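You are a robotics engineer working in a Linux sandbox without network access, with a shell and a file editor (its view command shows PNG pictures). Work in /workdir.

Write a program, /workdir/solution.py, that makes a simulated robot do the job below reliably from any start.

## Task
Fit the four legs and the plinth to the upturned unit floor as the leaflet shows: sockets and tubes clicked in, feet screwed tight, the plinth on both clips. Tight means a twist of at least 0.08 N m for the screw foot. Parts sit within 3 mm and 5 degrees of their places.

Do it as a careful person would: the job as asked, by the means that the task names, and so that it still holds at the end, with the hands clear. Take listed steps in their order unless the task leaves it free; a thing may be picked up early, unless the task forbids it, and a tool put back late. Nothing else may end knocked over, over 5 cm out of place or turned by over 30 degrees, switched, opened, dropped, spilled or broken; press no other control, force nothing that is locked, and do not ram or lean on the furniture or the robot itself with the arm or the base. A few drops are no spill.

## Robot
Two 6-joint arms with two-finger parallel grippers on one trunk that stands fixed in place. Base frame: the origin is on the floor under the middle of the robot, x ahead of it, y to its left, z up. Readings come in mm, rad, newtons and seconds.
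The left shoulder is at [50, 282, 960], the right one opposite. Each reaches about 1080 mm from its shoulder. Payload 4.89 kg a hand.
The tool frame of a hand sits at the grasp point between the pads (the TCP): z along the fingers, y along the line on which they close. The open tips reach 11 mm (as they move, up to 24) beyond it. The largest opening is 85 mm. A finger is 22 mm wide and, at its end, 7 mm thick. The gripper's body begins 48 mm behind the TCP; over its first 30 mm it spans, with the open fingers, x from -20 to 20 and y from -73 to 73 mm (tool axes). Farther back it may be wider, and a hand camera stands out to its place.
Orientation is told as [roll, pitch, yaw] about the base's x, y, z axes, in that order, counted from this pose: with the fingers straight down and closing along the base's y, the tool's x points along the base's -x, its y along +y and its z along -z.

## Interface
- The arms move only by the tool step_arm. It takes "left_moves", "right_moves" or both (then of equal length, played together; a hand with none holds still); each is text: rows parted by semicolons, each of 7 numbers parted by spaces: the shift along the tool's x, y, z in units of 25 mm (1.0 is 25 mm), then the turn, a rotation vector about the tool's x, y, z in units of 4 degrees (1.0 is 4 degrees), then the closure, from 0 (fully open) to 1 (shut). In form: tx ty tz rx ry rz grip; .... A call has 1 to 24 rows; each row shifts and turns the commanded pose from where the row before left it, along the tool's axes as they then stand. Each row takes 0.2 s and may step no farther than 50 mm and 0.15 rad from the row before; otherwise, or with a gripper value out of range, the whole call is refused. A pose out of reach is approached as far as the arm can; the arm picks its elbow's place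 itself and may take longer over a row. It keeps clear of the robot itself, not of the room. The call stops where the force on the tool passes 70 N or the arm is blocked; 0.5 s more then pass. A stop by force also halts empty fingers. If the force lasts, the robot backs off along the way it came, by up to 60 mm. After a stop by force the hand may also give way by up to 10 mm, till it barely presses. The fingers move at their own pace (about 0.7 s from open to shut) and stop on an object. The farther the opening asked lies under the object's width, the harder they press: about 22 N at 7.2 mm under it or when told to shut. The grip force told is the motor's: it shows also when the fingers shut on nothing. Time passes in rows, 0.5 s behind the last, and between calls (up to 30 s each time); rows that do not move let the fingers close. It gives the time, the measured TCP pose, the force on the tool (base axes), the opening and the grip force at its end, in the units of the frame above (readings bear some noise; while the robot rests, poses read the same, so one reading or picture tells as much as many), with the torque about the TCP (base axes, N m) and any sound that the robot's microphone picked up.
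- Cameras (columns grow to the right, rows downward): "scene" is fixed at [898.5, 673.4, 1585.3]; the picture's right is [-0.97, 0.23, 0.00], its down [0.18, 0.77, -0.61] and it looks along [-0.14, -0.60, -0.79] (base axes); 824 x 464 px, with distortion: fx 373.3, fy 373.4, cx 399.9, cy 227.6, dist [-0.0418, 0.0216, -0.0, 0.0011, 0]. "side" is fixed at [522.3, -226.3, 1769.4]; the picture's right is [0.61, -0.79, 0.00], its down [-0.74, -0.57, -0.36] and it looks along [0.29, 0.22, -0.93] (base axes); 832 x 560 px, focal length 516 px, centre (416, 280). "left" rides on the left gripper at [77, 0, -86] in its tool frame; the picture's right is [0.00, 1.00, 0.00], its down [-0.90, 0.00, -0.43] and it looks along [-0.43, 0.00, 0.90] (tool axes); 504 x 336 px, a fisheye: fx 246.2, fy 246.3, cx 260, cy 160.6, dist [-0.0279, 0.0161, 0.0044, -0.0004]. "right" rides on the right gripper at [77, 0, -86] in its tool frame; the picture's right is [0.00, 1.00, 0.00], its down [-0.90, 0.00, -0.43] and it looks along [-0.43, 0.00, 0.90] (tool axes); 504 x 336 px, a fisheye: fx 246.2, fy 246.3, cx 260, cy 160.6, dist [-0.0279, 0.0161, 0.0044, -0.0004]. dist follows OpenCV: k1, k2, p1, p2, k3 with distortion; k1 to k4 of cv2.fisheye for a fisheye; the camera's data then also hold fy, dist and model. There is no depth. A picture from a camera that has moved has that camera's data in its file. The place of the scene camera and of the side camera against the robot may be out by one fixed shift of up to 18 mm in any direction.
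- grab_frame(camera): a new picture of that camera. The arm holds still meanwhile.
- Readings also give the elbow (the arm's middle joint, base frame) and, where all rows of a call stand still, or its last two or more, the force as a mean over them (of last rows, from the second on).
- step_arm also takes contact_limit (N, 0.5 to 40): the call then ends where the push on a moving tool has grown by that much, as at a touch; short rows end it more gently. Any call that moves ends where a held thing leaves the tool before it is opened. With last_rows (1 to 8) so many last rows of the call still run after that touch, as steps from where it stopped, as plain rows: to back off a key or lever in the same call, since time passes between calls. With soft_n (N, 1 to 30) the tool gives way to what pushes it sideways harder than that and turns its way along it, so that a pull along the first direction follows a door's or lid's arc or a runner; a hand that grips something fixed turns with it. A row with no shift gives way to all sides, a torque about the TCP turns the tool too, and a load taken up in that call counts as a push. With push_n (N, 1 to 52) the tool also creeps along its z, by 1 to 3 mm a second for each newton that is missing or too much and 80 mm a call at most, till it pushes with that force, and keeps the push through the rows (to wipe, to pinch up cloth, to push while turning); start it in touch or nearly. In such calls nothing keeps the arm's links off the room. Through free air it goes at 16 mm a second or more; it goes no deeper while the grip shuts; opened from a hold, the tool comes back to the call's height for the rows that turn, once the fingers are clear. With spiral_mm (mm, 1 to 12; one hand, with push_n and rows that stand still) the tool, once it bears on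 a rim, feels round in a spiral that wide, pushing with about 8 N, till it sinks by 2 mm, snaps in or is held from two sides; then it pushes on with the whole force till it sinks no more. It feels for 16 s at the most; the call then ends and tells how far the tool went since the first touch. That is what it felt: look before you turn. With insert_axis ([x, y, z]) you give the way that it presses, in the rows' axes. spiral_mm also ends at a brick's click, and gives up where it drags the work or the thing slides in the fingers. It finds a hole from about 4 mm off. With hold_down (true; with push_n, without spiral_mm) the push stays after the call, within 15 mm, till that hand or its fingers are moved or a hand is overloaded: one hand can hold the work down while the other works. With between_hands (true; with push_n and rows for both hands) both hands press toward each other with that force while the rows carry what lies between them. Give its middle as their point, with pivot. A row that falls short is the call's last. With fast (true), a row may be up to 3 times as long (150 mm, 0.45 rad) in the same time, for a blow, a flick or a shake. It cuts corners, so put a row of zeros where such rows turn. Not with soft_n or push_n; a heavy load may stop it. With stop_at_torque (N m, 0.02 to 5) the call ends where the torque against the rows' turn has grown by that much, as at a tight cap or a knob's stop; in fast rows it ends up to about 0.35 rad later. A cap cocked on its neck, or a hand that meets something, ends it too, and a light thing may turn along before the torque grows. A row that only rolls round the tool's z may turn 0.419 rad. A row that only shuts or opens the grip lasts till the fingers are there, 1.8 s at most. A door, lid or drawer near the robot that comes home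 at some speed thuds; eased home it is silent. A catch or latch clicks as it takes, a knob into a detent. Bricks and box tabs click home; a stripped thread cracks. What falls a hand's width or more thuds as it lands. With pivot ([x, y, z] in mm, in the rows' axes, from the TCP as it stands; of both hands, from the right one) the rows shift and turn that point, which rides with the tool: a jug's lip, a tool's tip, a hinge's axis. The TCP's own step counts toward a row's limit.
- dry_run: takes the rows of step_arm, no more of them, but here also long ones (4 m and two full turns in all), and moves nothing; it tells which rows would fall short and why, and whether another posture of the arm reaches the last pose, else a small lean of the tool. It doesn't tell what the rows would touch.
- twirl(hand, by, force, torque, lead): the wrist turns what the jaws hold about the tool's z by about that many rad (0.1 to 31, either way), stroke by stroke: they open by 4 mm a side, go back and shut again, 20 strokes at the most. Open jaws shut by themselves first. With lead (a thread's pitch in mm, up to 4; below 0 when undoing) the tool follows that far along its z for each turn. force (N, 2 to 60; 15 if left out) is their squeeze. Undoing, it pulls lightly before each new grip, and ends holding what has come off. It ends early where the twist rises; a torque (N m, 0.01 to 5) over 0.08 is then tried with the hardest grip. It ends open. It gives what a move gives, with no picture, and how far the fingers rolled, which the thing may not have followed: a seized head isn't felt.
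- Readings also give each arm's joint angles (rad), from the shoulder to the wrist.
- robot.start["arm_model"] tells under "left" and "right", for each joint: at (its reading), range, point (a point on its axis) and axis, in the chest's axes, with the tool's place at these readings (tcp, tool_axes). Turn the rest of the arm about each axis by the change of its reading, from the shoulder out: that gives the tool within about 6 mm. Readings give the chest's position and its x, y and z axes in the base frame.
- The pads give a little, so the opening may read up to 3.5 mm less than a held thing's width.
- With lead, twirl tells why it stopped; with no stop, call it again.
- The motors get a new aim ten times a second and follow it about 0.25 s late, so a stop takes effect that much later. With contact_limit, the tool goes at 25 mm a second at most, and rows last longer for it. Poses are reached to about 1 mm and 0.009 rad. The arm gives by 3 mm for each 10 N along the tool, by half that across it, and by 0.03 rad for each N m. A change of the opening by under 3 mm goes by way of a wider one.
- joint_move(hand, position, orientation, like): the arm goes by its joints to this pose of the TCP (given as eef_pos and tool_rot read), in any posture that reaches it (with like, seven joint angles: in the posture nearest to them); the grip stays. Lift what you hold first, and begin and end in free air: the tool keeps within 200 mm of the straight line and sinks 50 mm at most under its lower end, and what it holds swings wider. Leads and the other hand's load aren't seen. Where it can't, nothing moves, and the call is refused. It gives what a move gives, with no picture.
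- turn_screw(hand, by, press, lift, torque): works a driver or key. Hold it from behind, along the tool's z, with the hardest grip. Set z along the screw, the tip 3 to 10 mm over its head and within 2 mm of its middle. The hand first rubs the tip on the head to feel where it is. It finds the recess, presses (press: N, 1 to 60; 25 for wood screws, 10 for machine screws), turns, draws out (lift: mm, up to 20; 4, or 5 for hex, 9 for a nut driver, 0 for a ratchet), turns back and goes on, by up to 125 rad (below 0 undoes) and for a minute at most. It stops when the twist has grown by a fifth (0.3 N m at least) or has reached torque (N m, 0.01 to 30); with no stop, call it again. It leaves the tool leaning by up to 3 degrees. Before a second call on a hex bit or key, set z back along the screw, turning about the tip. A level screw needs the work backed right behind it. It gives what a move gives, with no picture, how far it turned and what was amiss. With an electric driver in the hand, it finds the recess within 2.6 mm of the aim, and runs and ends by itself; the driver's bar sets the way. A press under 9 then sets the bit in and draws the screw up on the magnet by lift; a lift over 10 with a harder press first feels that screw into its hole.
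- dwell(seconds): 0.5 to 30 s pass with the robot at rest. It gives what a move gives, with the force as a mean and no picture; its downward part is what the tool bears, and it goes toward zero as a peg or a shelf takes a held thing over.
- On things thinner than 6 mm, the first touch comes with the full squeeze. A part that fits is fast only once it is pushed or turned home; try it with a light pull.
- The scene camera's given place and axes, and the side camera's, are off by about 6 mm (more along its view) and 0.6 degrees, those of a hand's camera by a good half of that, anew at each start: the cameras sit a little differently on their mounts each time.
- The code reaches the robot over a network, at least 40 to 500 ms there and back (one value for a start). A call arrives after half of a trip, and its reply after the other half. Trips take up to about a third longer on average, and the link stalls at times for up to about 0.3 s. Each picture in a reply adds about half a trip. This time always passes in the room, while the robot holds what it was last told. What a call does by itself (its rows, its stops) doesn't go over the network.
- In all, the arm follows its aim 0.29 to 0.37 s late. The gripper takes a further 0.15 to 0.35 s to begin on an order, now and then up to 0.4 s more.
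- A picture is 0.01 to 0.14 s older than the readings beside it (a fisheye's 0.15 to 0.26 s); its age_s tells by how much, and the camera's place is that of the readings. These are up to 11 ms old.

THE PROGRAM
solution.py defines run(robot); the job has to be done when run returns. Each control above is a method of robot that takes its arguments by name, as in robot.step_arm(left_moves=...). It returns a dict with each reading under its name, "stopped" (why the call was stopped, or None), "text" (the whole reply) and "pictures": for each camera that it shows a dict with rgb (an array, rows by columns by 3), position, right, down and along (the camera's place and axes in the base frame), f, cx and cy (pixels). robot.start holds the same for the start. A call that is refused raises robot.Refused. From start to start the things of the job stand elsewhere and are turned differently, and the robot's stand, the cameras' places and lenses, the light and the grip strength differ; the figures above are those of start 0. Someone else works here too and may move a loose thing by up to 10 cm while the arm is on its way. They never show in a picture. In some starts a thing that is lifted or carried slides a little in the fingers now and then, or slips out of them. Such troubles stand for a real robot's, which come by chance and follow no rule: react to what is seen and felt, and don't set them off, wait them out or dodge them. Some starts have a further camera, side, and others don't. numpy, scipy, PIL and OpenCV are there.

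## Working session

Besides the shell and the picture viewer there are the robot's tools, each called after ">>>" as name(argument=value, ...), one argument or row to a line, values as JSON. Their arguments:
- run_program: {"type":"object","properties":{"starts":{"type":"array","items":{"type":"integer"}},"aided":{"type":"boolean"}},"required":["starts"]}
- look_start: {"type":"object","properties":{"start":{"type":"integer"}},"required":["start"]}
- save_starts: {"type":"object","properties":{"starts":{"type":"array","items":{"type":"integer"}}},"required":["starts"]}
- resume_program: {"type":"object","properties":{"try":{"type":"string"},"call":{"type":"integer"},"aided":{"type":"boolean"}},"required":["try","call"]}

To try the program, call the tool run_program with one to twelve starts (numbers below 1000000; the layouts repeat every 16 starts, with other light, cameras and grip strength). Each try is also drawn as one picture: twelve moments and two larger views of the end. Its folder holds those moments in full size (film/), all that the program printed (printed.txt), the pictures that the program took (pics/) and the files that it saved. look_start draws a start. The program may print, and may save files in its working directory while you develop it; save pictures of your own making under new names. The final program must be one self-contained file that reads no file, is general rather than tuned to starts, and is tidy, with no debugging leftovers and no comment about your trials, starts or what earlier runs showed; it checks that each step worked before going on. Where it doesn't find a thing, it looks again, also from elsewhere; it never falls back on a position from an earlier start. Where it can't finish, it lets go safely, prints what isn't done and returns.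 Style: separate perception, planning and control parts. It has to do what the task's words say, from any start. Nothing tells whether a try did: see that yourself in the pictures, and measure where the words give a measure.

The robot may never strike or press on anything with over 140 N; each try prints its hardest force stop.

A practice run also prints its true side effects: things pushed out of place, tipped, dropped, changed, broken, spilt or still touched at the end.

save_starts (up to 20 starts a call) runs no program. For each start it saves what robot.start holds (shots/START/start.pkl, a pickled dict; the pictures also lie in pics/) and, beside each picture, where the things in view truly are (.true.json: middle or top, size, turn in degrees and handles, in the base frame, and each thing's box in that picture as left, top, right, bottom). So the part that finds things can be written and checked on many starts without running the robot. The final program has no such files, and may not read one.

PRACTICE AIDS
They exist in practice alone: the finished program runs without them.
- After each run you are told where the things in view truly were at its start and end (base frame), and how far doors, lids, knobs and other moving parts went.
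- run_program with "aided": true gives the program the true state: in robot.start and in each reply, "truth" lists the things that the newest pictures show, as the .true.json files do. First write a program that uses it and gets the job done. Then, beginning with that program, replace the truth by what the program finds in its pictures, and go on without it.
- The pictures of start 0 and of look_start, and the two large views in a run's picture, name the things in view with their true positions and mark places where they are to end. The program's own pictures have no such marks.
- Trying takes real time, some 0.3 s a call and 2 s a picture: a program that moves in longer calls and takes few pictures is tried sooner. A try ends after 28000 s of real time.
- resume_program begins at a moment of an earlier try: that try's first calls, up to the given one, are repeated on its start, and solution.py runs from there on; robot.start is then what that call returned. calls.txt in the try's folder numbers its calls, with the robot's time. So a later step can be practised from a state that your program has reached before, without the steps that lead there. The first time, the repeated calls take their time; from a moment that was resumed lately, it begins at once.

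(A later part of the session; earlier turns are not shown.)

```bash
cd /workdir; cat dev/src/20_arm.py dev/src/50_control.py
```

```text
# ======================================================================================
# The arms
# ======================================================================================

FULL_OPENING = 85.0
TOOL_DOWN = frame(np.diag([-1.0, 1.0, -1.0]))
CAMERA_ON_TOOL = frame(np.array([[0, -0.903, -0.4296], [1, 0, 0], [0, -0.4296, 0.903]]), (77, 0, -86))
HAND = Shape("hand", "dark", (Box((-14, -24, -48), (14, 24, 24)), Box((-22, -72, -95), (22, 72, -35)),
                              Box((-62, -32, -135), (104, 32, -78)), Round(-250, -90, 45)))


def tool_pose(position, yaw=0.0, lean=0.0):
    """Fingers down, leaned about their closing line by lean and turned about the vertical by yaw."""
    return frame(origin=position) @ turn(Z, yaw) @ turn(Y, -np.asarray(lean)) @ TOOL_DOWN


def finger_tip(opening):
    """How far the finger tips reach beyond the TCP."""
    return np.sqrt(57.0 ** 2 - (opening / 2 - 6) ** 2) - 33


def hand_spheres(opening, closes_to=None):
    """The gripper as rows of (x, y, z, radius) in the tool frame, with the tips' way as it closes."""
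    half, tip = opening / 2, finger_tip(opening)
    longest = finger_tip(opening if closes_to is None else closes_to)
    elbow = 54 + 11 * opening / FULL_OPENING
    finger = [(x, half + 3.5, z, 3.5) for x in (-8.3, 0, 8.3) for z in (longest - 2.8, tip - 11, tip - 21, tip - 31)]
    finger += [(x, y, z, 10) for x in (-8, 8) for y, z in
               ((half + 11, tip - 44), (half + 21, tip - 53), ((half + 21 + elbow) / 2, -55), (elbow, -70),
                (elbow, -85), (0, -58), (18, -58), (36, -58))]
    finger += [(0, 30, -82, 22), (82, 8, -102, 21)]
    body = [(0, 0, -82, 22), (52, 0, -115, 18), (-42, 0, -102, 20), (0, 0, -125, 42), (0, 0, -160, 42),
            (0, 0, -200, 42)]
    return np.array(finger + [(x, -y, z, radius) for x, y, z, radius in finger if y] + body, float)


class Arm:
    """Kinematics of one arm.

    A posture is (azimuth, out, up, pitch, splay, roll): the direction of the arm's plane, the
    place of the first wrist joint in that plane, and the three wrist angles.
    """
    UPPER, FORE, OFFSET, WRIST, TOOL = 425.0, 392.0, 134.0, 100.0, 242.0
    REACH, ROLL = 814.0, 3.0

    def __init__(self, name, start):
        self.name, self.side = name, 1 if name == "left" else -1
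        joint = np.array(start["arm_model"][name]["point"][0])
        self.base = start["chest position"] + joint @ np.array(start["chest axes"])
        self.parking = tool_pose((450, 520 * self.side, 1090))
        self.partner = []           # the other arm, as it stands while this one works

    def posture(self, pose):
        along = pose[..., :3, 2]
        wrist = pose[..., :3, 3] - self.TOOL * along - self.base
        radius = np.maximum(np.hypot(wrist[..., 0], wrist[..., 1]), self.OFFSET + 1)
        azimuth = np.arctan2(wrist[..., 1], wrist[..., 0]) + self.side * np.arcsin(self.OFFSET / radius)
        ahead = along[..., 0] * np.cos(azimuth) + along[..., 1] * np.sin(azimuth)
        aside = along[..., 1] * np.cos(azimuth) - along[..., 0] * np.sin(azimuth)
        pitch, splay = np.arctan2(ahead, -along[..., 2]), np.arcsin(np.clip(aside, -1, 1))
        rest = inverse(self._wrist_axes(azimuth, pitch, splay)) @ pose
        out = np.sqrt(radius ** 2 - self.OFFSET ** 2) - self.WRIST * np.cos(pitch)
        up = wrist[..., 2] - self.WRIST * np.sin(pitch)
        return np.stack([azimuth, out, up, pitch, splay, heading(rest)], -1)

    @staticmethod
    def _wrist_axes(azimuth, pitch, splay):
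        return turn(Z, azimuth) @ turn(Y, -pitch) @ turn(X, splay) @ TOOL_DOWN

    def pose(self, posture):
        azimuth, out, up, pitch, splay, roll = np.moveaxis(posture, -1, 0)
        wrist = shift(out + self.WRIST * np.cos(pitch), -self.side * self.OFFSET, up + self.WRIST * np.sin(pitch))
        centre = self.base + (turn(Z, azimuth) @ wrist)[..., :3, 3]
        return frame(origin=centre) @ self._wrist_axes(azimuth, pitch, splay) @ turn(Z, roll) @ shift(0, 0, self.TOOL)

    def slack(self, pose):
        """Reach to spare at these poses; below zero where the arm cannot take them."""
        _, out, up, pitch, splay, roll = np.moveaxis(self.posture(pose), -1, 0)
        allowed = (abs(roll) < self.ROLL) & (abs(splay) < 62 * DEG) & (pitch > -55 * DEG) & (pitch < 75 * DEG)
        return np.where(allowed & (out > 150), self.REACH - np.hypot(out, up), -1000.0)

    def pulled_in(self, pose, slack=4.0):
        """The same pose, drawn toward the shoulder as far as it takes to reach it."""
        posture = self.posture(pose)
        longest = np.sqrt(np.maximum((self.REACH - slack) ** 2 - posture[..., 2] ** 2, 0))
        posture[..., 1] = np.minimum(posture[..., 1], longest)
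        return self.pose(posture)

    def bulk(self, pose):
        """The hand and the arm behind it as things to keep clear of."""
        centres, _ = self.spheres(pose[None], np.zeros((0, 4)))
        link = Shape("arm", "dark", (Round(-50, 50, 50),))
        return [Thing(HAND, pose)] + [Thing(link, shift(*centre)) for centre in centres[0]]

    def spheres(self, poses, hand):
        """Centres (n x m x 3) and radii (m) of spheres round the hand, the wrist and the forearm."""
        azimuth, out, up, pitch, _, _ = self.posture(poses).T
        span = np.minimum(np.hypot(out, up), self.UPPER + self.FORE - 0.1)
        rise = np.arctan2(up, out) + np.arccos((self.UPPER ** 2 + span ** 2 - self.FORE ** 2) / (2 * self.UPPER * span))
        joint = np.stack([out, 0 * out, up], -1)
        elbow = self.UPPER * np.stack([np.cos(rise), 0 * rise, np.sin(rise)], -1)
        inward, link = -self.side * Y, np.stack([np.cos(pitch), 0 * pitch, np.sin(pitch)], -1)
        centres = [joint + share * (elbow - joint) for share in np.arange(0, 0.9, 0.1)]
        centres += [joint + across * inward for across in (-15, 45, 90)]
        centres += [joint + self.OFFSET * inward + reach * link for reach in (-20, 15, 55, 100)]
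        links = self.base + np.stack(centres, 1) @ np.swapaxes(turn(Z, azimuth)[:, :3, :3], 1, 2)
        radii = np.concatenate([hand[:, 3], np.full(len(centres), 47.0)])
        return np.concatenate([carry(poses, hand[:, :3]), links], 1), radii


# ======================================================================================
# Control
# ======================================================================================

ROWS_PER_CALL = 24
SQUEEZE = 12.0                  # the fingers are told this much less than a part's width
MISHAPS = ("pop", "thud", "crack")


class Link:
    """The robot, its latest readings and what it has heard since the last motion began."""

    def __init__(self, robot):
        self.robot, self.reading, self.heard = robot, robot.start, ""

    def play(self, paths, rest=0, **options):
        """Takes each hand along its poses, a row for each; returns whether a stop in the options ended it."""
        count = max(map(len, paths.values())) + rest
        rows = {hand.name + "_moves": hand.rows(path, count) for hand, path in paths.items()}
        self.heard = ""
        for first in range(0, count, ROWS_PER_CALL):
            moves = {name: "; ".join(texts[first:first + ROWS_PER_CALL]) for name, texts in rows.items()}
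            try:
                self.reading = self.robot.step_arm(**moves, **options)
            except self.robot.Refused as refusal:
                raise Failure(f"a move was refused: {refusal}") from refusal
            self.heard += str(self.reading.get("heard") or "")
            reason = self.reading["stopped"]
            if reason and "left the tool" in reason:
                raise Failure("the part slipped out of the fingers")
            if any(sound in self.heard for sound in MISHAPS):
                raise Failure(f"heard a {self.heard}")
            if reason and not options:
                raise Failure(f"a move was stopped: {reason}")
            if reason:
                return True
        return False


class Hand(Arm):
    """One arm with its gripper and its camera."""

    def __init__(self, name, link):
        super().__init__(name, link.reading)
        self.link, self.camera, self.closure = link, Camera(), 0.0
        self.grasp = None           # how it holds a part, while it does

    def read(self, name):
        return np.array(self.link.reading[f"{self.name}_{name}"], float)

    @property
    def place(self):
        return frame(Rotation.from_euler("xyz", self.read("tool_rot")).as_matrix(), self.read("eef_pos")) @ TOOL_DOWN

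    @property
    def opening(self):
        return float(self.read("width"))

    @property
    def load(self):
        return self.grasp.held(self.place)

    def rows(self, path, count):
        poses = [self.place] + list(path)
        poses += poses[-1:] * (count + 1 - len(poses))
        steps = [(*(inverse(a) @ b)[:3, 3] / 25, *rotation_between(a, b) / (4 * DEG), self.closure)
                 for a, b in zip(poses, poses[1:])]
        return [" ".join(f"{number:.4f}" for number in step) for step in steps]

    def follow(self, path, rest=0, **options):
        stopped = self.link.play({self: path}, rest, **options)
        if self.grasp and not self.holds(self.grasp.width):
            raise Failure(f"the {self.grasp.shape.name} is no longer between the fingers")
        return stopped

    def move(self, pose, step=ROW_SHIFT, rest=0, **options):
        return self.follow(line(self.place, pose, step), rest, **options)

    def arrive(self, pose, within=1.2):
        """Makes up for what a longer move has left over, and comes to rest."""
        for _ in range(3):
            self.move(pose, 15, rest=1)
            if apart(self.place, pose) < within:
                return
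        if apart(self.place, pose) > 3 * within:
            raise Failure(f"the {self.name} hand falls short")

    def feel(self, pose, limit=6.0, step=10.0):
        """Moves slowly toward the pose; returns whether it touched something on the way."""
        return self.move(pose, step, contact_limit=limit)

    def rise(self, height, step=15.0, **options):
        return self.follow(through(climb(self, self.place, self.place[2, 3] + height), step), **options)

    def press(self, force, spiral):
        """Presses down with the force, feeling round for the hole."""
        down = [round(float(number), 3) for number in -self.place[2, :3]]
        self.follow([], rest=2, push_n=force, spiral_mm=spiral, insert_axis=down)

    def set_opening(self, opening):
        """Sets what the fingers are told in all rows from now on."""
        self.closure = float(np.clip(1 - opening / FULL_OPENING, 0, 1))

    def grip(self, opening):
        self.set_opening(opening)
        self.follow([], rest=1)

    def holds(self, width):
        return self.opening > width - 7

    def close_on(self, shape, width):
        self.grip(width - SQUEEZE)
        if not self.holds(width) or self.opening > width + 4:
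            raise Failure(f"the fingers did not close on a {shape.name}")

    def look(self, screens=()):
        picture = self.link.robot.grab_frame(camera=self.name)["pictures"][self.name]
        return View(picture, self.camera, self.opening, screens)
```

```bash
cd /workdir; sed -n 1,330p dev/src/60_job.py
```

```text
SWEEP_HEIGHT = 1090.0
# Stations of the left hand as (x, y, yaw, lean); the right hand mirrors them.
SWEEP = ((330, 300, 0, 0), (560, 180, 0, 0), (730, 430, 0, 0), (870, 220, 0, 14), (860, 400, -90, 0),
         (600, 200, -90, 0), (400, 500, -60, 0))
OVER_PARTS = 175.0              # at this height over the table the fingers clear all loose parts
TIGHT = 0.08                    # N m
FACING = 2.5 * DEG              # a clip this near to outward takes the plinth
MOST_TRIES = 10                 # of any one step


class Scout:
    """Takes the hands about, and keeps the world up to date with their cameras."""

    def __init__(self, robot):
        self.link = Link(robot)
        self.hands = [Hand(name, self.link) for name in ("left", "right")]
        self.active = self.hands[0]
        self.world = None
        self.sweeps = 0

    # ---- getting about

    def other(self, hand):
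        return self.hands[hand is self.hands[0]]

    @property
    def carrier(self):
        return next((hand for hand in self.hands if hand.grasp), None)

    def note_partners(self):
        """Tells each arm where the other will be while it works: parked, or where it is if it has a load."""
        for hand in self.hands:
            self.other(hand).partner = hand.bulk(hand.place) + [hand.load] if hand.grasp else hand.bulk(hand.parking)

    def park(self, hand):
        if apart(hand.place, hand.parking) > 30:
            hand.partner = self.other(hand).bulk(self.other(hand).place)
            hand.follow(plan_travel(hand, hand.place, hand.parking, hand_spheres(FULL_OPENING), self.world))
        self.note_partners()

    def travel(self, hand, goal, exact=True):
        """Takes a hand to the goal, the other arm out of the way unless it holds something."""
        other = self.other(hand)
        if other.grasp is None:
            self.park(other)
        self.active = hand
        self.note_partners()
        spheres = hand.grasp.spheres if hand.grasp else hand_spheres(FULL_OPENING * (1 - hand.closure))
        hand.follow(plan_travel(hand, hand.place, goal, spheres, self.world), rest=0 if exact else 3)
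        if exact:
            hand.arrive(goal)

    def look_at(self, point, count, hands=None, height=270.0):
        """Pictures of a point from several sides, count from each hand; a hand with a load looks alone."""
        if hands is None:
            hands = [self.carrier] if self.carrier else [self.active, self.other(self.active)]
        self.note_partners()
        views = []
        for hand, pose in plan_views(hands, point, self.world, count + 2 * bool(hands[0].grasp), height):
            if not hand.grasp:
                hand.set_opening(FULL_OPENING)
            self.travel(hand, pose, exact=False)
            views.append(hand.look([hand.load] if hand.grasp else []))
        if not views:
            raise Failure("no camera can be brought to see the place")
        return views

    def sweep(self):
        """Pictures of the whole bench from above, each time from other places."""
        views, aside = [], (0, 70, 35)[self.sweeps % 3]
        self.sweeps += 1
        for hand in (self.active, self.other(self.active)):
            if self.world:
                self.park(hand)
            hand.set_opening(FULL_OPENING)
        self.link.play({hand: through([hand.place] + climb(hand, hand.place, SWEEP_HEIGHT)) for hand in self.hands})
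        for x, y, yaw, lean in SWEEP:
            goals = [tool_pose((x - aside, (y + aside) * hand.side, SWEEP_HEIGHT), yaw * DEG * hand.side, lean * DEG)
                     for hand in self.hands]
            self.link.play({hand: line(hand.place, goal) for hand, goal in zip(self.hands, goals)}, rest=3)
            views += [hand.look() for hand in self.hands]
        return views

    # ---- finding things

    def survey(self):
        views = self.sweep()
        panel = find_panel(views)
        if panel is None:
            raise Failure("the panel is not to be seen")
        balance_white(views, panel)
        self.world = World(panel)
        views += self.look_at(panel.pose[:3, 3], 3, height=340)
        if calibrate(views, panel) < 0.6:
            raise Failure("the panel's edges cannot be made out")
        world = self.world = World(panel)
        world.table_outline = find_table(views, world.table)
        world.loose += find_plinth(views, world.table)
        world.boards = find_boards(views, world)
        self.add_parts(views, BENCH, fallen=False)
        world.holder = find_holder(views, world)
        laid_out = [carry(panel.pose, PANEL.rim)] + [part.middle[None] for part in world.loose if part.shape is not PLINTH]
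        world.work_area = ConvexHull(np.vstack(laid_out)[:, :2]).equations

    def missing(self, shape):
        known = self.world.loose + list(self.world.fitted.values()) + [hand.grasp for hand in self.hands if hand.grasp]
        return STOCK[shape] - sum(part.shape is shape for part in known)

    def add_parts(self, views, window, fallen=True):
        for shapes in ((SOCKET, TUBE, FOOT), (CLIP,)):
            shapes = [shape for shape in shapes if self.missing(shape) > 0]
            for part in find_parts(shapes, views, self.world, window, fallen) if shapes else ():
                if self.missing(part.shape) > 0:
                    self.world.loose.append(part)

    def search(self):
        """Looks over the whole bench for missing parts."""
        views = self.sweep()
        if self.missing(PLINTH):
            self.world.loose += find_plinth(views, self.world.table)
        self.add_parts(views, BENCH)

    def look_again(self, place):
        """Finds anew the loose parts round a place, and those that have gone from there."""
        world = self.world
        views = self.look_at(np.array([*place[:2], world.table + 30]), 3)
        gone = [part for view in views for part in gone_parts(view, world, place, 350)]

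        def stays(part):
            if part.shape is PLINTH:
                return sum(not follow_part(part, view, world) for view in views) < 2
            return length((part.middle - place)[:2]) > 130 and gone.count(part) < 2

        world.loose = list(filter(stays, world.loose))
        self.add_parts(views, around(place, 220))

    def check_panel(self):
        """Finds the panel anew, and with it which parts are on each leg; returns the views."""
        world = self.world
        views = self.look_at(world.panel.pose[:3, 3], 3, height=310)
        if not follow_panel(views, world) and not seek_panel(views, world):
            raise Failure("the panel is not to be seen where it was")
        for leg in range(4):
            self.check_leg(leg, views)
        return views

    def check_leg(self, leg, views):
        """Forgets the parts that have come off a leg, and notes a missing one that has dropped onto it."""
        world = self.world
        world.loose = [part for part in world.loose if world.leg_under(part) != leg]
        stack = [shape for shape in (SOCKET, TUBE, FOOT) if (shape, leg) in world.fitted]
        while stack and not find_on_leg(stack[-1], leg, views, world):
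            del world.fitted[stack.pop(), leg]
        if (CLIP, leg) in world.fitted and FOOT not in stack and not (TUBE in stack and find_on_leg(CLIP, leg, views, world)):
            del world.fitted[CLIP, leg]
        for shape in ((SOCKET,), (TUBE,), (CLIP, FOOT), (CLIP,))[len(stack)]:
            wanted = (shape, leg) in PLACES and (shape, leg) not in world.fitted and self.missing(shape) > 0
            if wanted and (part := find_on_leg(shape, leg, views, world)):
                if shape in (CLIP, FOOT):
                    world.fitted[shape, leg] = part
                else:
                    world.loose.append(part)


class Fitter(Scout):
    """Does the job step by step, and checks each step."""

    def __init__(self, robot):
        super().__init__(robot)
        self.tight, self.faced = set(), set()
        self.drags_left, self.inspected = 3, False

    # ---- taking a part and letting it go

    def confirm(self, hand, part):
        view = hand.look()
        if not follow_part(part, view, self.world) or gone_parts(view, self.world, part.middle, 120):
            raise Failure(f"things round the {part.shape.name} are no longer as they were")

    def reach_for(self, part, grasp):
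        """Comes down to a part, checking its place on the way, and closes on it."""
        hand = grasp.hand

        def outside():
            return frame(origin=way_off(part)) @ part.pose @ grasp.tool

        hand.set_opening(grasp.opening)
        descent = climb(hand, outside(), self.world.table + OVER_PARTS)[::-1]
        self.travel(hand, descent[0])
        self.confirm(hand, part)
        if len(descent) > 1:
            hand.follow(through(descent, 20))
            hand.arrive(outside())
            self.confirm(hand, part)
        hand.arrive(outside())
        if hand.feel(part.pose @ grasp.tool):
            raise Failure(f"the fingers met something on their way to the {part.shape.name}")
        hand.arrive(part.pose @ grasp.tool)
        self.confirm(hand, part)
        hand.close_on(part.shape, grasp.width)

    def take(self, part, grasp):
        self.reach_for(part, grasp)
        self.world.loose.remove(part)
        grasp.hand.grasp, grasp.source = grasp, part.pose

    def lift(self, hand):
        if hand.rise(length(way_off(hand.load)), 10, contact_limit=20):
            raise Failure(f"the {hand.grasp.shape.name} does not come free")

    def see_load(self, hand, view):
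        """Corrects the grasp for how the part really sits between the fingers."""
        hand.grasp.tool = inverse(follow_held(hand.load, hand.place, [view], self.world.things())) @ hand.place

    def let_go(self, hand):
        grasp, part = hand.grasp, hand.load
        hand.grasp = None
        hand.grip(grasp.opening)
        hand.rise(max(part.top - hand.place[2, 3] + 40, 40), rest=3)

    def set_down(self, hand, pose=None):
        """Leaves the held part on the table: at the pose, else at a free place, else where it came from."""
        grasp = hand.grasp
        if pose is None and grasp.shape is not PLINTH:
            pose = plan_set_down(grasp, hand.load, self.world)[1]
        pose = grasp.source if pose is None else pose
        self.travel(hand, hand.pulled_in(raised(pose, 45) @ grasp.tool))
        self.see_load(hand, hand.look())
        if hand.feel(raised(pose, 7) @ grasp.tool) and apart(hand.load.pose, pose) > 20:
            raise Failure(f"the place for the {grasp.shape.name} is not free")
        hand.feel(raised(pose, -3) @ grasp.tool, 2.0, 1.2)
        self.world.loose.append(hand.load)
        self.let_go(hand)
        self.look_again(pose[:3, 3])

    # ---- the legs

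    def bring(self, hand, leg):
        """Takes the held part to just over its leg; returns where it is to be let go, in the panel's frame."""
        grasp, world = hand.grasp, self.world
        target = plan_mount(grasp, leg, world)
        mouth = shift(0, 0, SEAT_LEVEL[grasp.shape] + ENTRY[grasp.shape] - target[2, 3]) @ target
        self.travel(hand, hand.pulled_in(raised(world.panel.pose @ mouth, 22) @ grasp.tool))
        view = hand.look()
        if not follow_panel([view], world, [hand.load]):
            raise Failure("the panel is not where it was")
        self.see_load(hand, view)
        if hand.feel(raised(world.panel.pose @ mouth, 6) @ grasp.tool):
            hand.rise(4)
        return target

    def click_in(self, hand, goal):
        """Presses a socket or a tube home. One that isn't heard to click has to hold a light pull."""
        hand.press(25, 5)
        if "snap" not in self.link.heard:
            pressed = hand.place
            hand.rise(4, 2, rest=3)
            if pressed[2, 3] - goal[2, 3] > 6 or hand.read("wrist_force")[2] > -2.5:
                raise Failure(f"the {hand.grasp.shape.name} did not click in")
            hand.move(pressed, 2)
        hand.feel(frame(goal[:3, :3], (*goal[:2, 3], hand.place[2, 3])), 4.0, 1.5)

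    def slide_on(self, hand, goal):
        """Lowers a clip or a foot over the tube, feeling for its way if it doesn't go down at once."""
        hand.feel(goal)
        if hand.place[2, 3] - goal[2, 3] > 4:
            hand.press(6, 4)
        if hand.place[2, 3] - goal[2, 3] > 5:
            raise Failure(f"the {hand.grasp.shape.name} did not go down to its place")

    def mount(self, hand, leg, target):
        shape, world = hand.grasp.shape, self.world
        goal = world.panel.pose @ target @ hand.grasp.tool
        (self.click_in if shape in (SOCKET, TUBE) else self.slide_on)(hand, goal)
        world.fit(shape, leg, target if shape is FOOT else world.seat(shape, leg) @ turn(Z, heading(target)))
        self.tight.discard(leg)
        self.faced.discard(leg)
        self.let_go(hand)
        part = world.fitted[shape, leg]
        view, others = hand.look(), world.things([part])
        if share_in_view(part, view, others) > 0.4 and likeness(part, [view], others) < 0.3:
            raise Failure(f"the {shape.name} is not to be seen on its leg")

    def fit_part(self, shape, leg):
        world, hand = self.world, self.carrier
        if hand is None:
            standing = [part for part in world.stock(shape) if world.leg_under(part) == leg]
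            plan = plan_fitting(self.hands, standing or world.stock(shape), leg, world)
            if plan is None:
                return self.clear_way(standing or world.stock(shape))
            self.take(*plan)
            hand = self.carrier
            if standing:
                spin = heading(inverse(world.panel.pose) @ hand.load.pose)
                return self.mount(hand, leg, world.seat(shape, leg) @ turn(Z, spin))
            self.lift(hand)
        hand.grasp.tries += 1
        self.mount(hand, leg, self.bring(hand, leg))

    def clear_way(self, parts):
        """Moves a part that cannot be fitted from where it lies, or one that is in its way."""
        plan = plan_way_clear(self.hands, parts, self.world)
        if plan is None:
            self.look_again(parts[0].middle)
            raise Failure(f"a {parts[0].shape.name} is out of reach")
        part, grasp, pose = plan
        self.take(part, grasp)
        self.lift(grasp.hand)
        self.set_down(grasp.hand, pose)

    def draw_panel_near(self):
        """Slides the panel a little by a socket, where the arm could not reach the plinth's seat otherwise."""
        world = self.world
        plan = plan_drag(self.hands, world) if world.stock(PLINTH) else None
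        self.drags_left = self.drags_left - 1 if plan else 0
        if plan:
            leg, grasp, offset = plan
            hand = grasp.hand
            self.reach_for(world.fitted[SOCKET, leg], grasp)
            world.fit(SOCKET, leg, world.seat(SOCKET, leg))
            start = hand.place
            hand.feel(frame(origin=offset) @ start, 20, 4)
            way = (hand.place - start)[:3, 3] * (1, 1, 0)
            world.move_panel(dragged(world.panel.pose, leg, [way / 10] * 10)[-1] @ inverse(world.panel.pose))
            hand.grip(grasp.opening)
            hand.rise(60)
            views = self.look_at(world.panel.pose[:3, 3], 3, height=310)
            if not seek_panel(views, world):
```

```bash
cd /workdir; sed -n 330,570p dev/src/60_job.py
```

```text
            if not seek_panel(views, world):
                raise Failure("the panel is not to be seen where it was")

    # ---- the feet

    def take_foot(self, strokes, level):
        """Comes down round a foot, and closes on it across the first stroke's grip to set the leg upright."""
        hand, yaw = strokes.hand, strokes.first - 85 * DEG
        hand.set_opening(WIDTH[FOOT] + ROOMS[0])
        self.travel(hand, strokes.at(yaw, level + 32))
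        if hand.feel(strokes.at(yaw, level)):
            raise Failure("the fingers met something on their way to a foot")
        self.stroke(strokes, yaw, 0, level)

    def stroke(self, strokes, start, angle, level=0.0, step=ROW_ROLL, **options):
        """Closes on the foot at the yaw start, turns it clockwise and opens; returns how far, and if it was stopped."""
        hand, stopped = strokes.hand, False
        hand.follow(strokes.arc(strokes.yaw, start, (level, level)))
        hand.arrive(strokes.at(start, level), 0.8)
        hand.close_on(FOOT, WIDTH[FOOT])
        if angle:
            levels = level, max(level - PITCH * angle / (2 * np.pi) - 0.5, 0)
            stopped = hand.follow(strokes.arc(start, start - angle, levels, step), **options)
        turned = start - strokes.yaw
        hand.grip(WIDTH[FOOT] + ROOMS[0])
        return turned, stopped

    def tighten(self, leg):
        """Screws a foot down till it holds the twist asked for on two grips running."""
        world = self.world
        strokes = plan_strokes(self.hands, leg, world)
        level = float(np.clip(world.fitted[FOOT, leg].pose[2, 3] - strokes.seat[2, 3], 0, THREAD))
        self.take_foot(strokes, level)
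        turns, holds = 0.0, 0
        while holds < 2:
            if turns > 6:
                raise Failure("a foot turns without coming tight")
            start, angle, step = strokes.first, strokes.first - strokes.last, ROW_ROLL
            if holds:
                start, angle, step = max(strokes.first - 105 * DEG, strokes.last + 35 * DEG), 35 * DEG, 0.07
            turned, stopped = self.stroke(strokes, start, angle, level, step, stop_at_torque=TIGHT + 0.005)
            turns += turned / (2 * np.pi) + 0.05 * stopped
            level = max(level - PITCH * turned / (2 * np.pi), 0)
            holds = holds + 1 if stopped and level < 2.5 else 0
            world.fit(FOOT, leg, raised(world.seat(FOOT, leg), level))
            if holds == 1:
                self.stroke(strokes, strokes.first, 20 * DEG, step=0.1)
        world.fit(FOOT, leg, world.seat(FOOT, leg))
        self.tight.add(leg)
        strokes.hand.rise(40, 20)

    def clip_angle(self, leg, hand):
        """How far clockwise a leg has to turn for its clip to face outward; a little below zero if it is past."""
        world, clip = self.world, self.world.fitted[CLIP, leg]
        views = self.look_at(carry(clip.pose, np.array([[0, 40, 24.0]]))[0], 3, [hand], 215)
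        clip.pose, agreement = find_tongue(clip, views, world.things([clip]))
        if agreement < 0.4:
            raise Failure("a clip is not to be seen on its leg")
        return (heading(inverse(world.panel.pose) @ clip.pose) + FACING) % (2 * np.pi) - FACING

    def face_clip(self, leg):
        """Turns a whole leg on by its tight foot, which takes the clip along, toward where the tongue points outward."""
        strokes, clip = plan_strokes(self.hands, leg, self.world), self.world.fitted[CLIP, leg]
        angle = self.clip_angle(leg, strokes.hand)
        if angle < FACING:
            return self.faced.add(leg)
        angle -= 0.5 * DEG if angle < 20 * DEG else 10 * DEG
        clip.pose = clip.pose @ turn(Z, -angle)
        self.take_foot(strokes, 0)
        while angle > 0.5 * DEG:
            part = min(angle, strokes.first - strokes.last)
            self.stroke(strokes, strokes.first, part, step=max(part / 12, 0.03))
            angle -= part
        strokes.hand.rise(40, 20)

    # ---- the plinth

    def bring_plinth(self, hand):
        """Takes the held plinth in front of the legs, where the other hand's camera checks how it hangs."""
        world, grasp, other = self.world, hand.grasp, self.other(hand)
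        if apart(hand.load.pose, world.panel.pose @ PLINTH_READY) > 30:
            run_in = plan_run_in(grasp, world)
            self.travel(hand, run_in[0])
            if hand.follow(through(run_in, 20), contact_limit=6):
                raise Failure("the plinth met something on its way to the legs")
        hand.arrive(world.panel.pose @ PLINTH_READY @ grasp.tool)
        views = self.look_at(carry(world.panel.pose, np.array([[0, 100, 70.0]]))[0], 3, [other])
        self.active = hand
        if not follow_panel(views, world, other.partner):
            raise Failure("the panel is not where it was")
        pose = follow_plinth(hand.load, views, world.things() + hand.bulk(hand.place), hand.place)
        if pose is None:
            raise Failure("the plinth is not to be seen in the hand")
        grasp.tool = inverse(pose) @ hand.place
        hand.arrive(world.panel.pose @ PLINTH_READY @ grasp.tool, 0.8)

    def hang_plinth(self, hand):
        """Lays the plinth against the tongues and lowers its pockets over them."""
        world = self.world

        def at(out, height):
            return world.panel.pose @ shift(0, out, height) @ PLINTH_SEAT @ hand.grasp.tool

        def offset():
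            return (inverse(world.seated(PLINTH, None)) @ hand.load.pose)[:3, 3]

        hand.feel(at(-3, PLINTH_READY[2, 3]), 2.0, 1.0)
        out = float(np.clip(offset()[1] + 0.3, -2, 1))
        hand.feel(at(out, 4), 6.0, 2.5)
        if offset()[2] > 6:
            hand.press(6, 3)
        hand.feel(at(offset()[1], -3), 4.0, 1.2)
        if offset()[2] > 3:
            raise Failure("the plinth did not go down onto the clips")
        world.fit(PLINTH, None, PLINTH_SEAT)
        self.let_go(hand)

    def fit_plinth(self):
        if self.carrier is None:
            plinth = self.world.stock(PLINTH)[0]
            grasp = plan_plinth(self.hands, plinth, self.world)
            if grasp is None:
                self.look_again(plinth.middle)
                raise Failure("the plinth is out of reach")
            self.take(plinth, grasp)
            self.lift(grasp.hand)
        self.carrier.grasp.tries += 1
        self.bring_plinth(self.carrier)
        self.hang_plinth(self.carrier)

    def inspect(self):
        """A last look at the whole; what isn't in its place is taken up again."""
        world = self.world
        views, plinth = self.check_panel(), world.fitted[PLINTH, None]
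        pose = follow_plinth(plinth, views, world.things([plinth]))
        if pose is not None and apart(pose @ shift(*PLINTH.middle), shift(*plinth.middle)) < 4:
            self.inspected = True
            return
        del world.fitted[PLINTH, None]
        world.loose += [] if pose is None else [Thing(PLINTH, pose, views)]
        raise Failure("the plinth is not in its place")

    # ---- the whole job

    def open_steps(self):
        """The steps that are still to do, in the leaflet's order: (what it is, the shape it takes, how it is done)."""
        world = self.world
        if world is None or world.work_area is None:
            yield "find the panel and the parts", None, self.survey
            return
        for shape in SEAT_LEVEL:
            legs = [leg for kind, leg in PLACES if kind is shape]
            for leg in sorted(legs, key=lambda leg: -round((world.first_place @ world.seat(shape, leg))[0, 3])):
                if (shape, leg) not in world.fitted:
                    yield f"fit the {shape.name} of leg {leg + 1}", shape, partial(self.fit_part, shape, leg)
                if shape is FOOT and leg not in self.tight:
                    yield f"tighten the foot of leg {leg + 1}", None, partial(self.tighten, leg)
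                if shape is FOOT and leg in FRONT_LEGS and leg not in self.faced:
                    yield f"turn the clip of leg {leg + 1} outward", None, partial(self.face_clip, leg)
            if shape is SOCKET and self.drags_left:
                yield "bring the panel within reach", None, self.draw_panel_near
        if (PLINTH, None) not in world.fitted:
            yield "hang the plinth on its clips", PLINTH, self.fit_plinth
        if not self.inspected:
            yield "check the finished work", None, self.inspect

    def do(self, shape, action):
        """One try at a step, once the hands and the stock are ready for it."""
        hand = self.carrier
        self.note_partners()
        if hand and (hand.grasp.shape is not shape or hand.grasp.tries >= 3):
            self.set_down(hand)
        elif shape and not hand and not self.world.stock(shape):
            self.check_panel()
            self.search()
        else:
            action()

    def get_clear(self):
        """Opens the fingers unless they hold a loose part, and takes them up and away from the work."""
        hand = self.carrier or self.active
        self.link.play({hand: []}, rest=3)
        if hand.grasp and not hand.holds(hand.grasp.width):
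            hand.grasp = None
        if hand.grasp and hand.grasp.shape is PLINTH:
            hand.rise(max(self.world.table + 50 - hand.load.pose[2, 3], 0), 5, contact_limit=20)
            return
        if not hand.grasp:
            hand.grip(min(hand.opening + 16, FULL_OPENING))
        hand.rise(max(self.world.table + 230 - hand.place[2, 3], 0), contact_limit=20)

    def recover(self):
        """Finds out how things stand after a setback."""
        world, place = self.world, (self.carrier or self.active).place
        if world is None or world.work_area is None:
            return
        world.failed.append(place)
        self.get_clear()
        if self.carrier and self.carrier.grasp.shape is PLINTH:
            return
        if world.panel.distance(place[None, :3, 3] * (1, 1, 0) + world.table * Z)[0] < 60:
            self.check_panel()
        self.look_again(place[:3, 3])
        if not self.carrier and any(self.missing(shape) > 0 for shape in STOCK):
            self.check_panel()
        if not self.carrier and any(self.missing(shape) > 0 for shape in STOCK):
            self.search()

    def attempt(self, action, *arguments):
        """Does something; tells of a failure and returns whether there was none."""
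        try:
            action(*arguments)
        except Failure as trouble:
            print(f"Setback: {trouble}")
            return False
        return True

    def assemble(self):
        tries = {}
        while step := next(self.open_steps(), None):
            name, shape, action = step
            tries[name] = tries.get(name, 0) + 1
            if tries[name] > MOST_TRIES:
                break
            if not self.attempt(self.do, shape, action):
                any(self.attempt(self.recover) for _ in range(3))

    def stand_down(self):
        if self.carrier and not self.attempt(self.set_down, self.carrier):
            self.attempt(self.get_clear)
        for hand in (self.active, self.other(self.active)):
            if self.world and not hand.grasp:
                self.attempt(self.park, hand)


def run(robot):
    fitter = Fitter(robot)
    fitter.assemble()
    fitter.stand_down()
    left = [name for name, _, _ in fitter.open_steps()]
    print("Not done: " + "; ".join(left) if left else "Done: the four legs and the plinth are fitted.")
```

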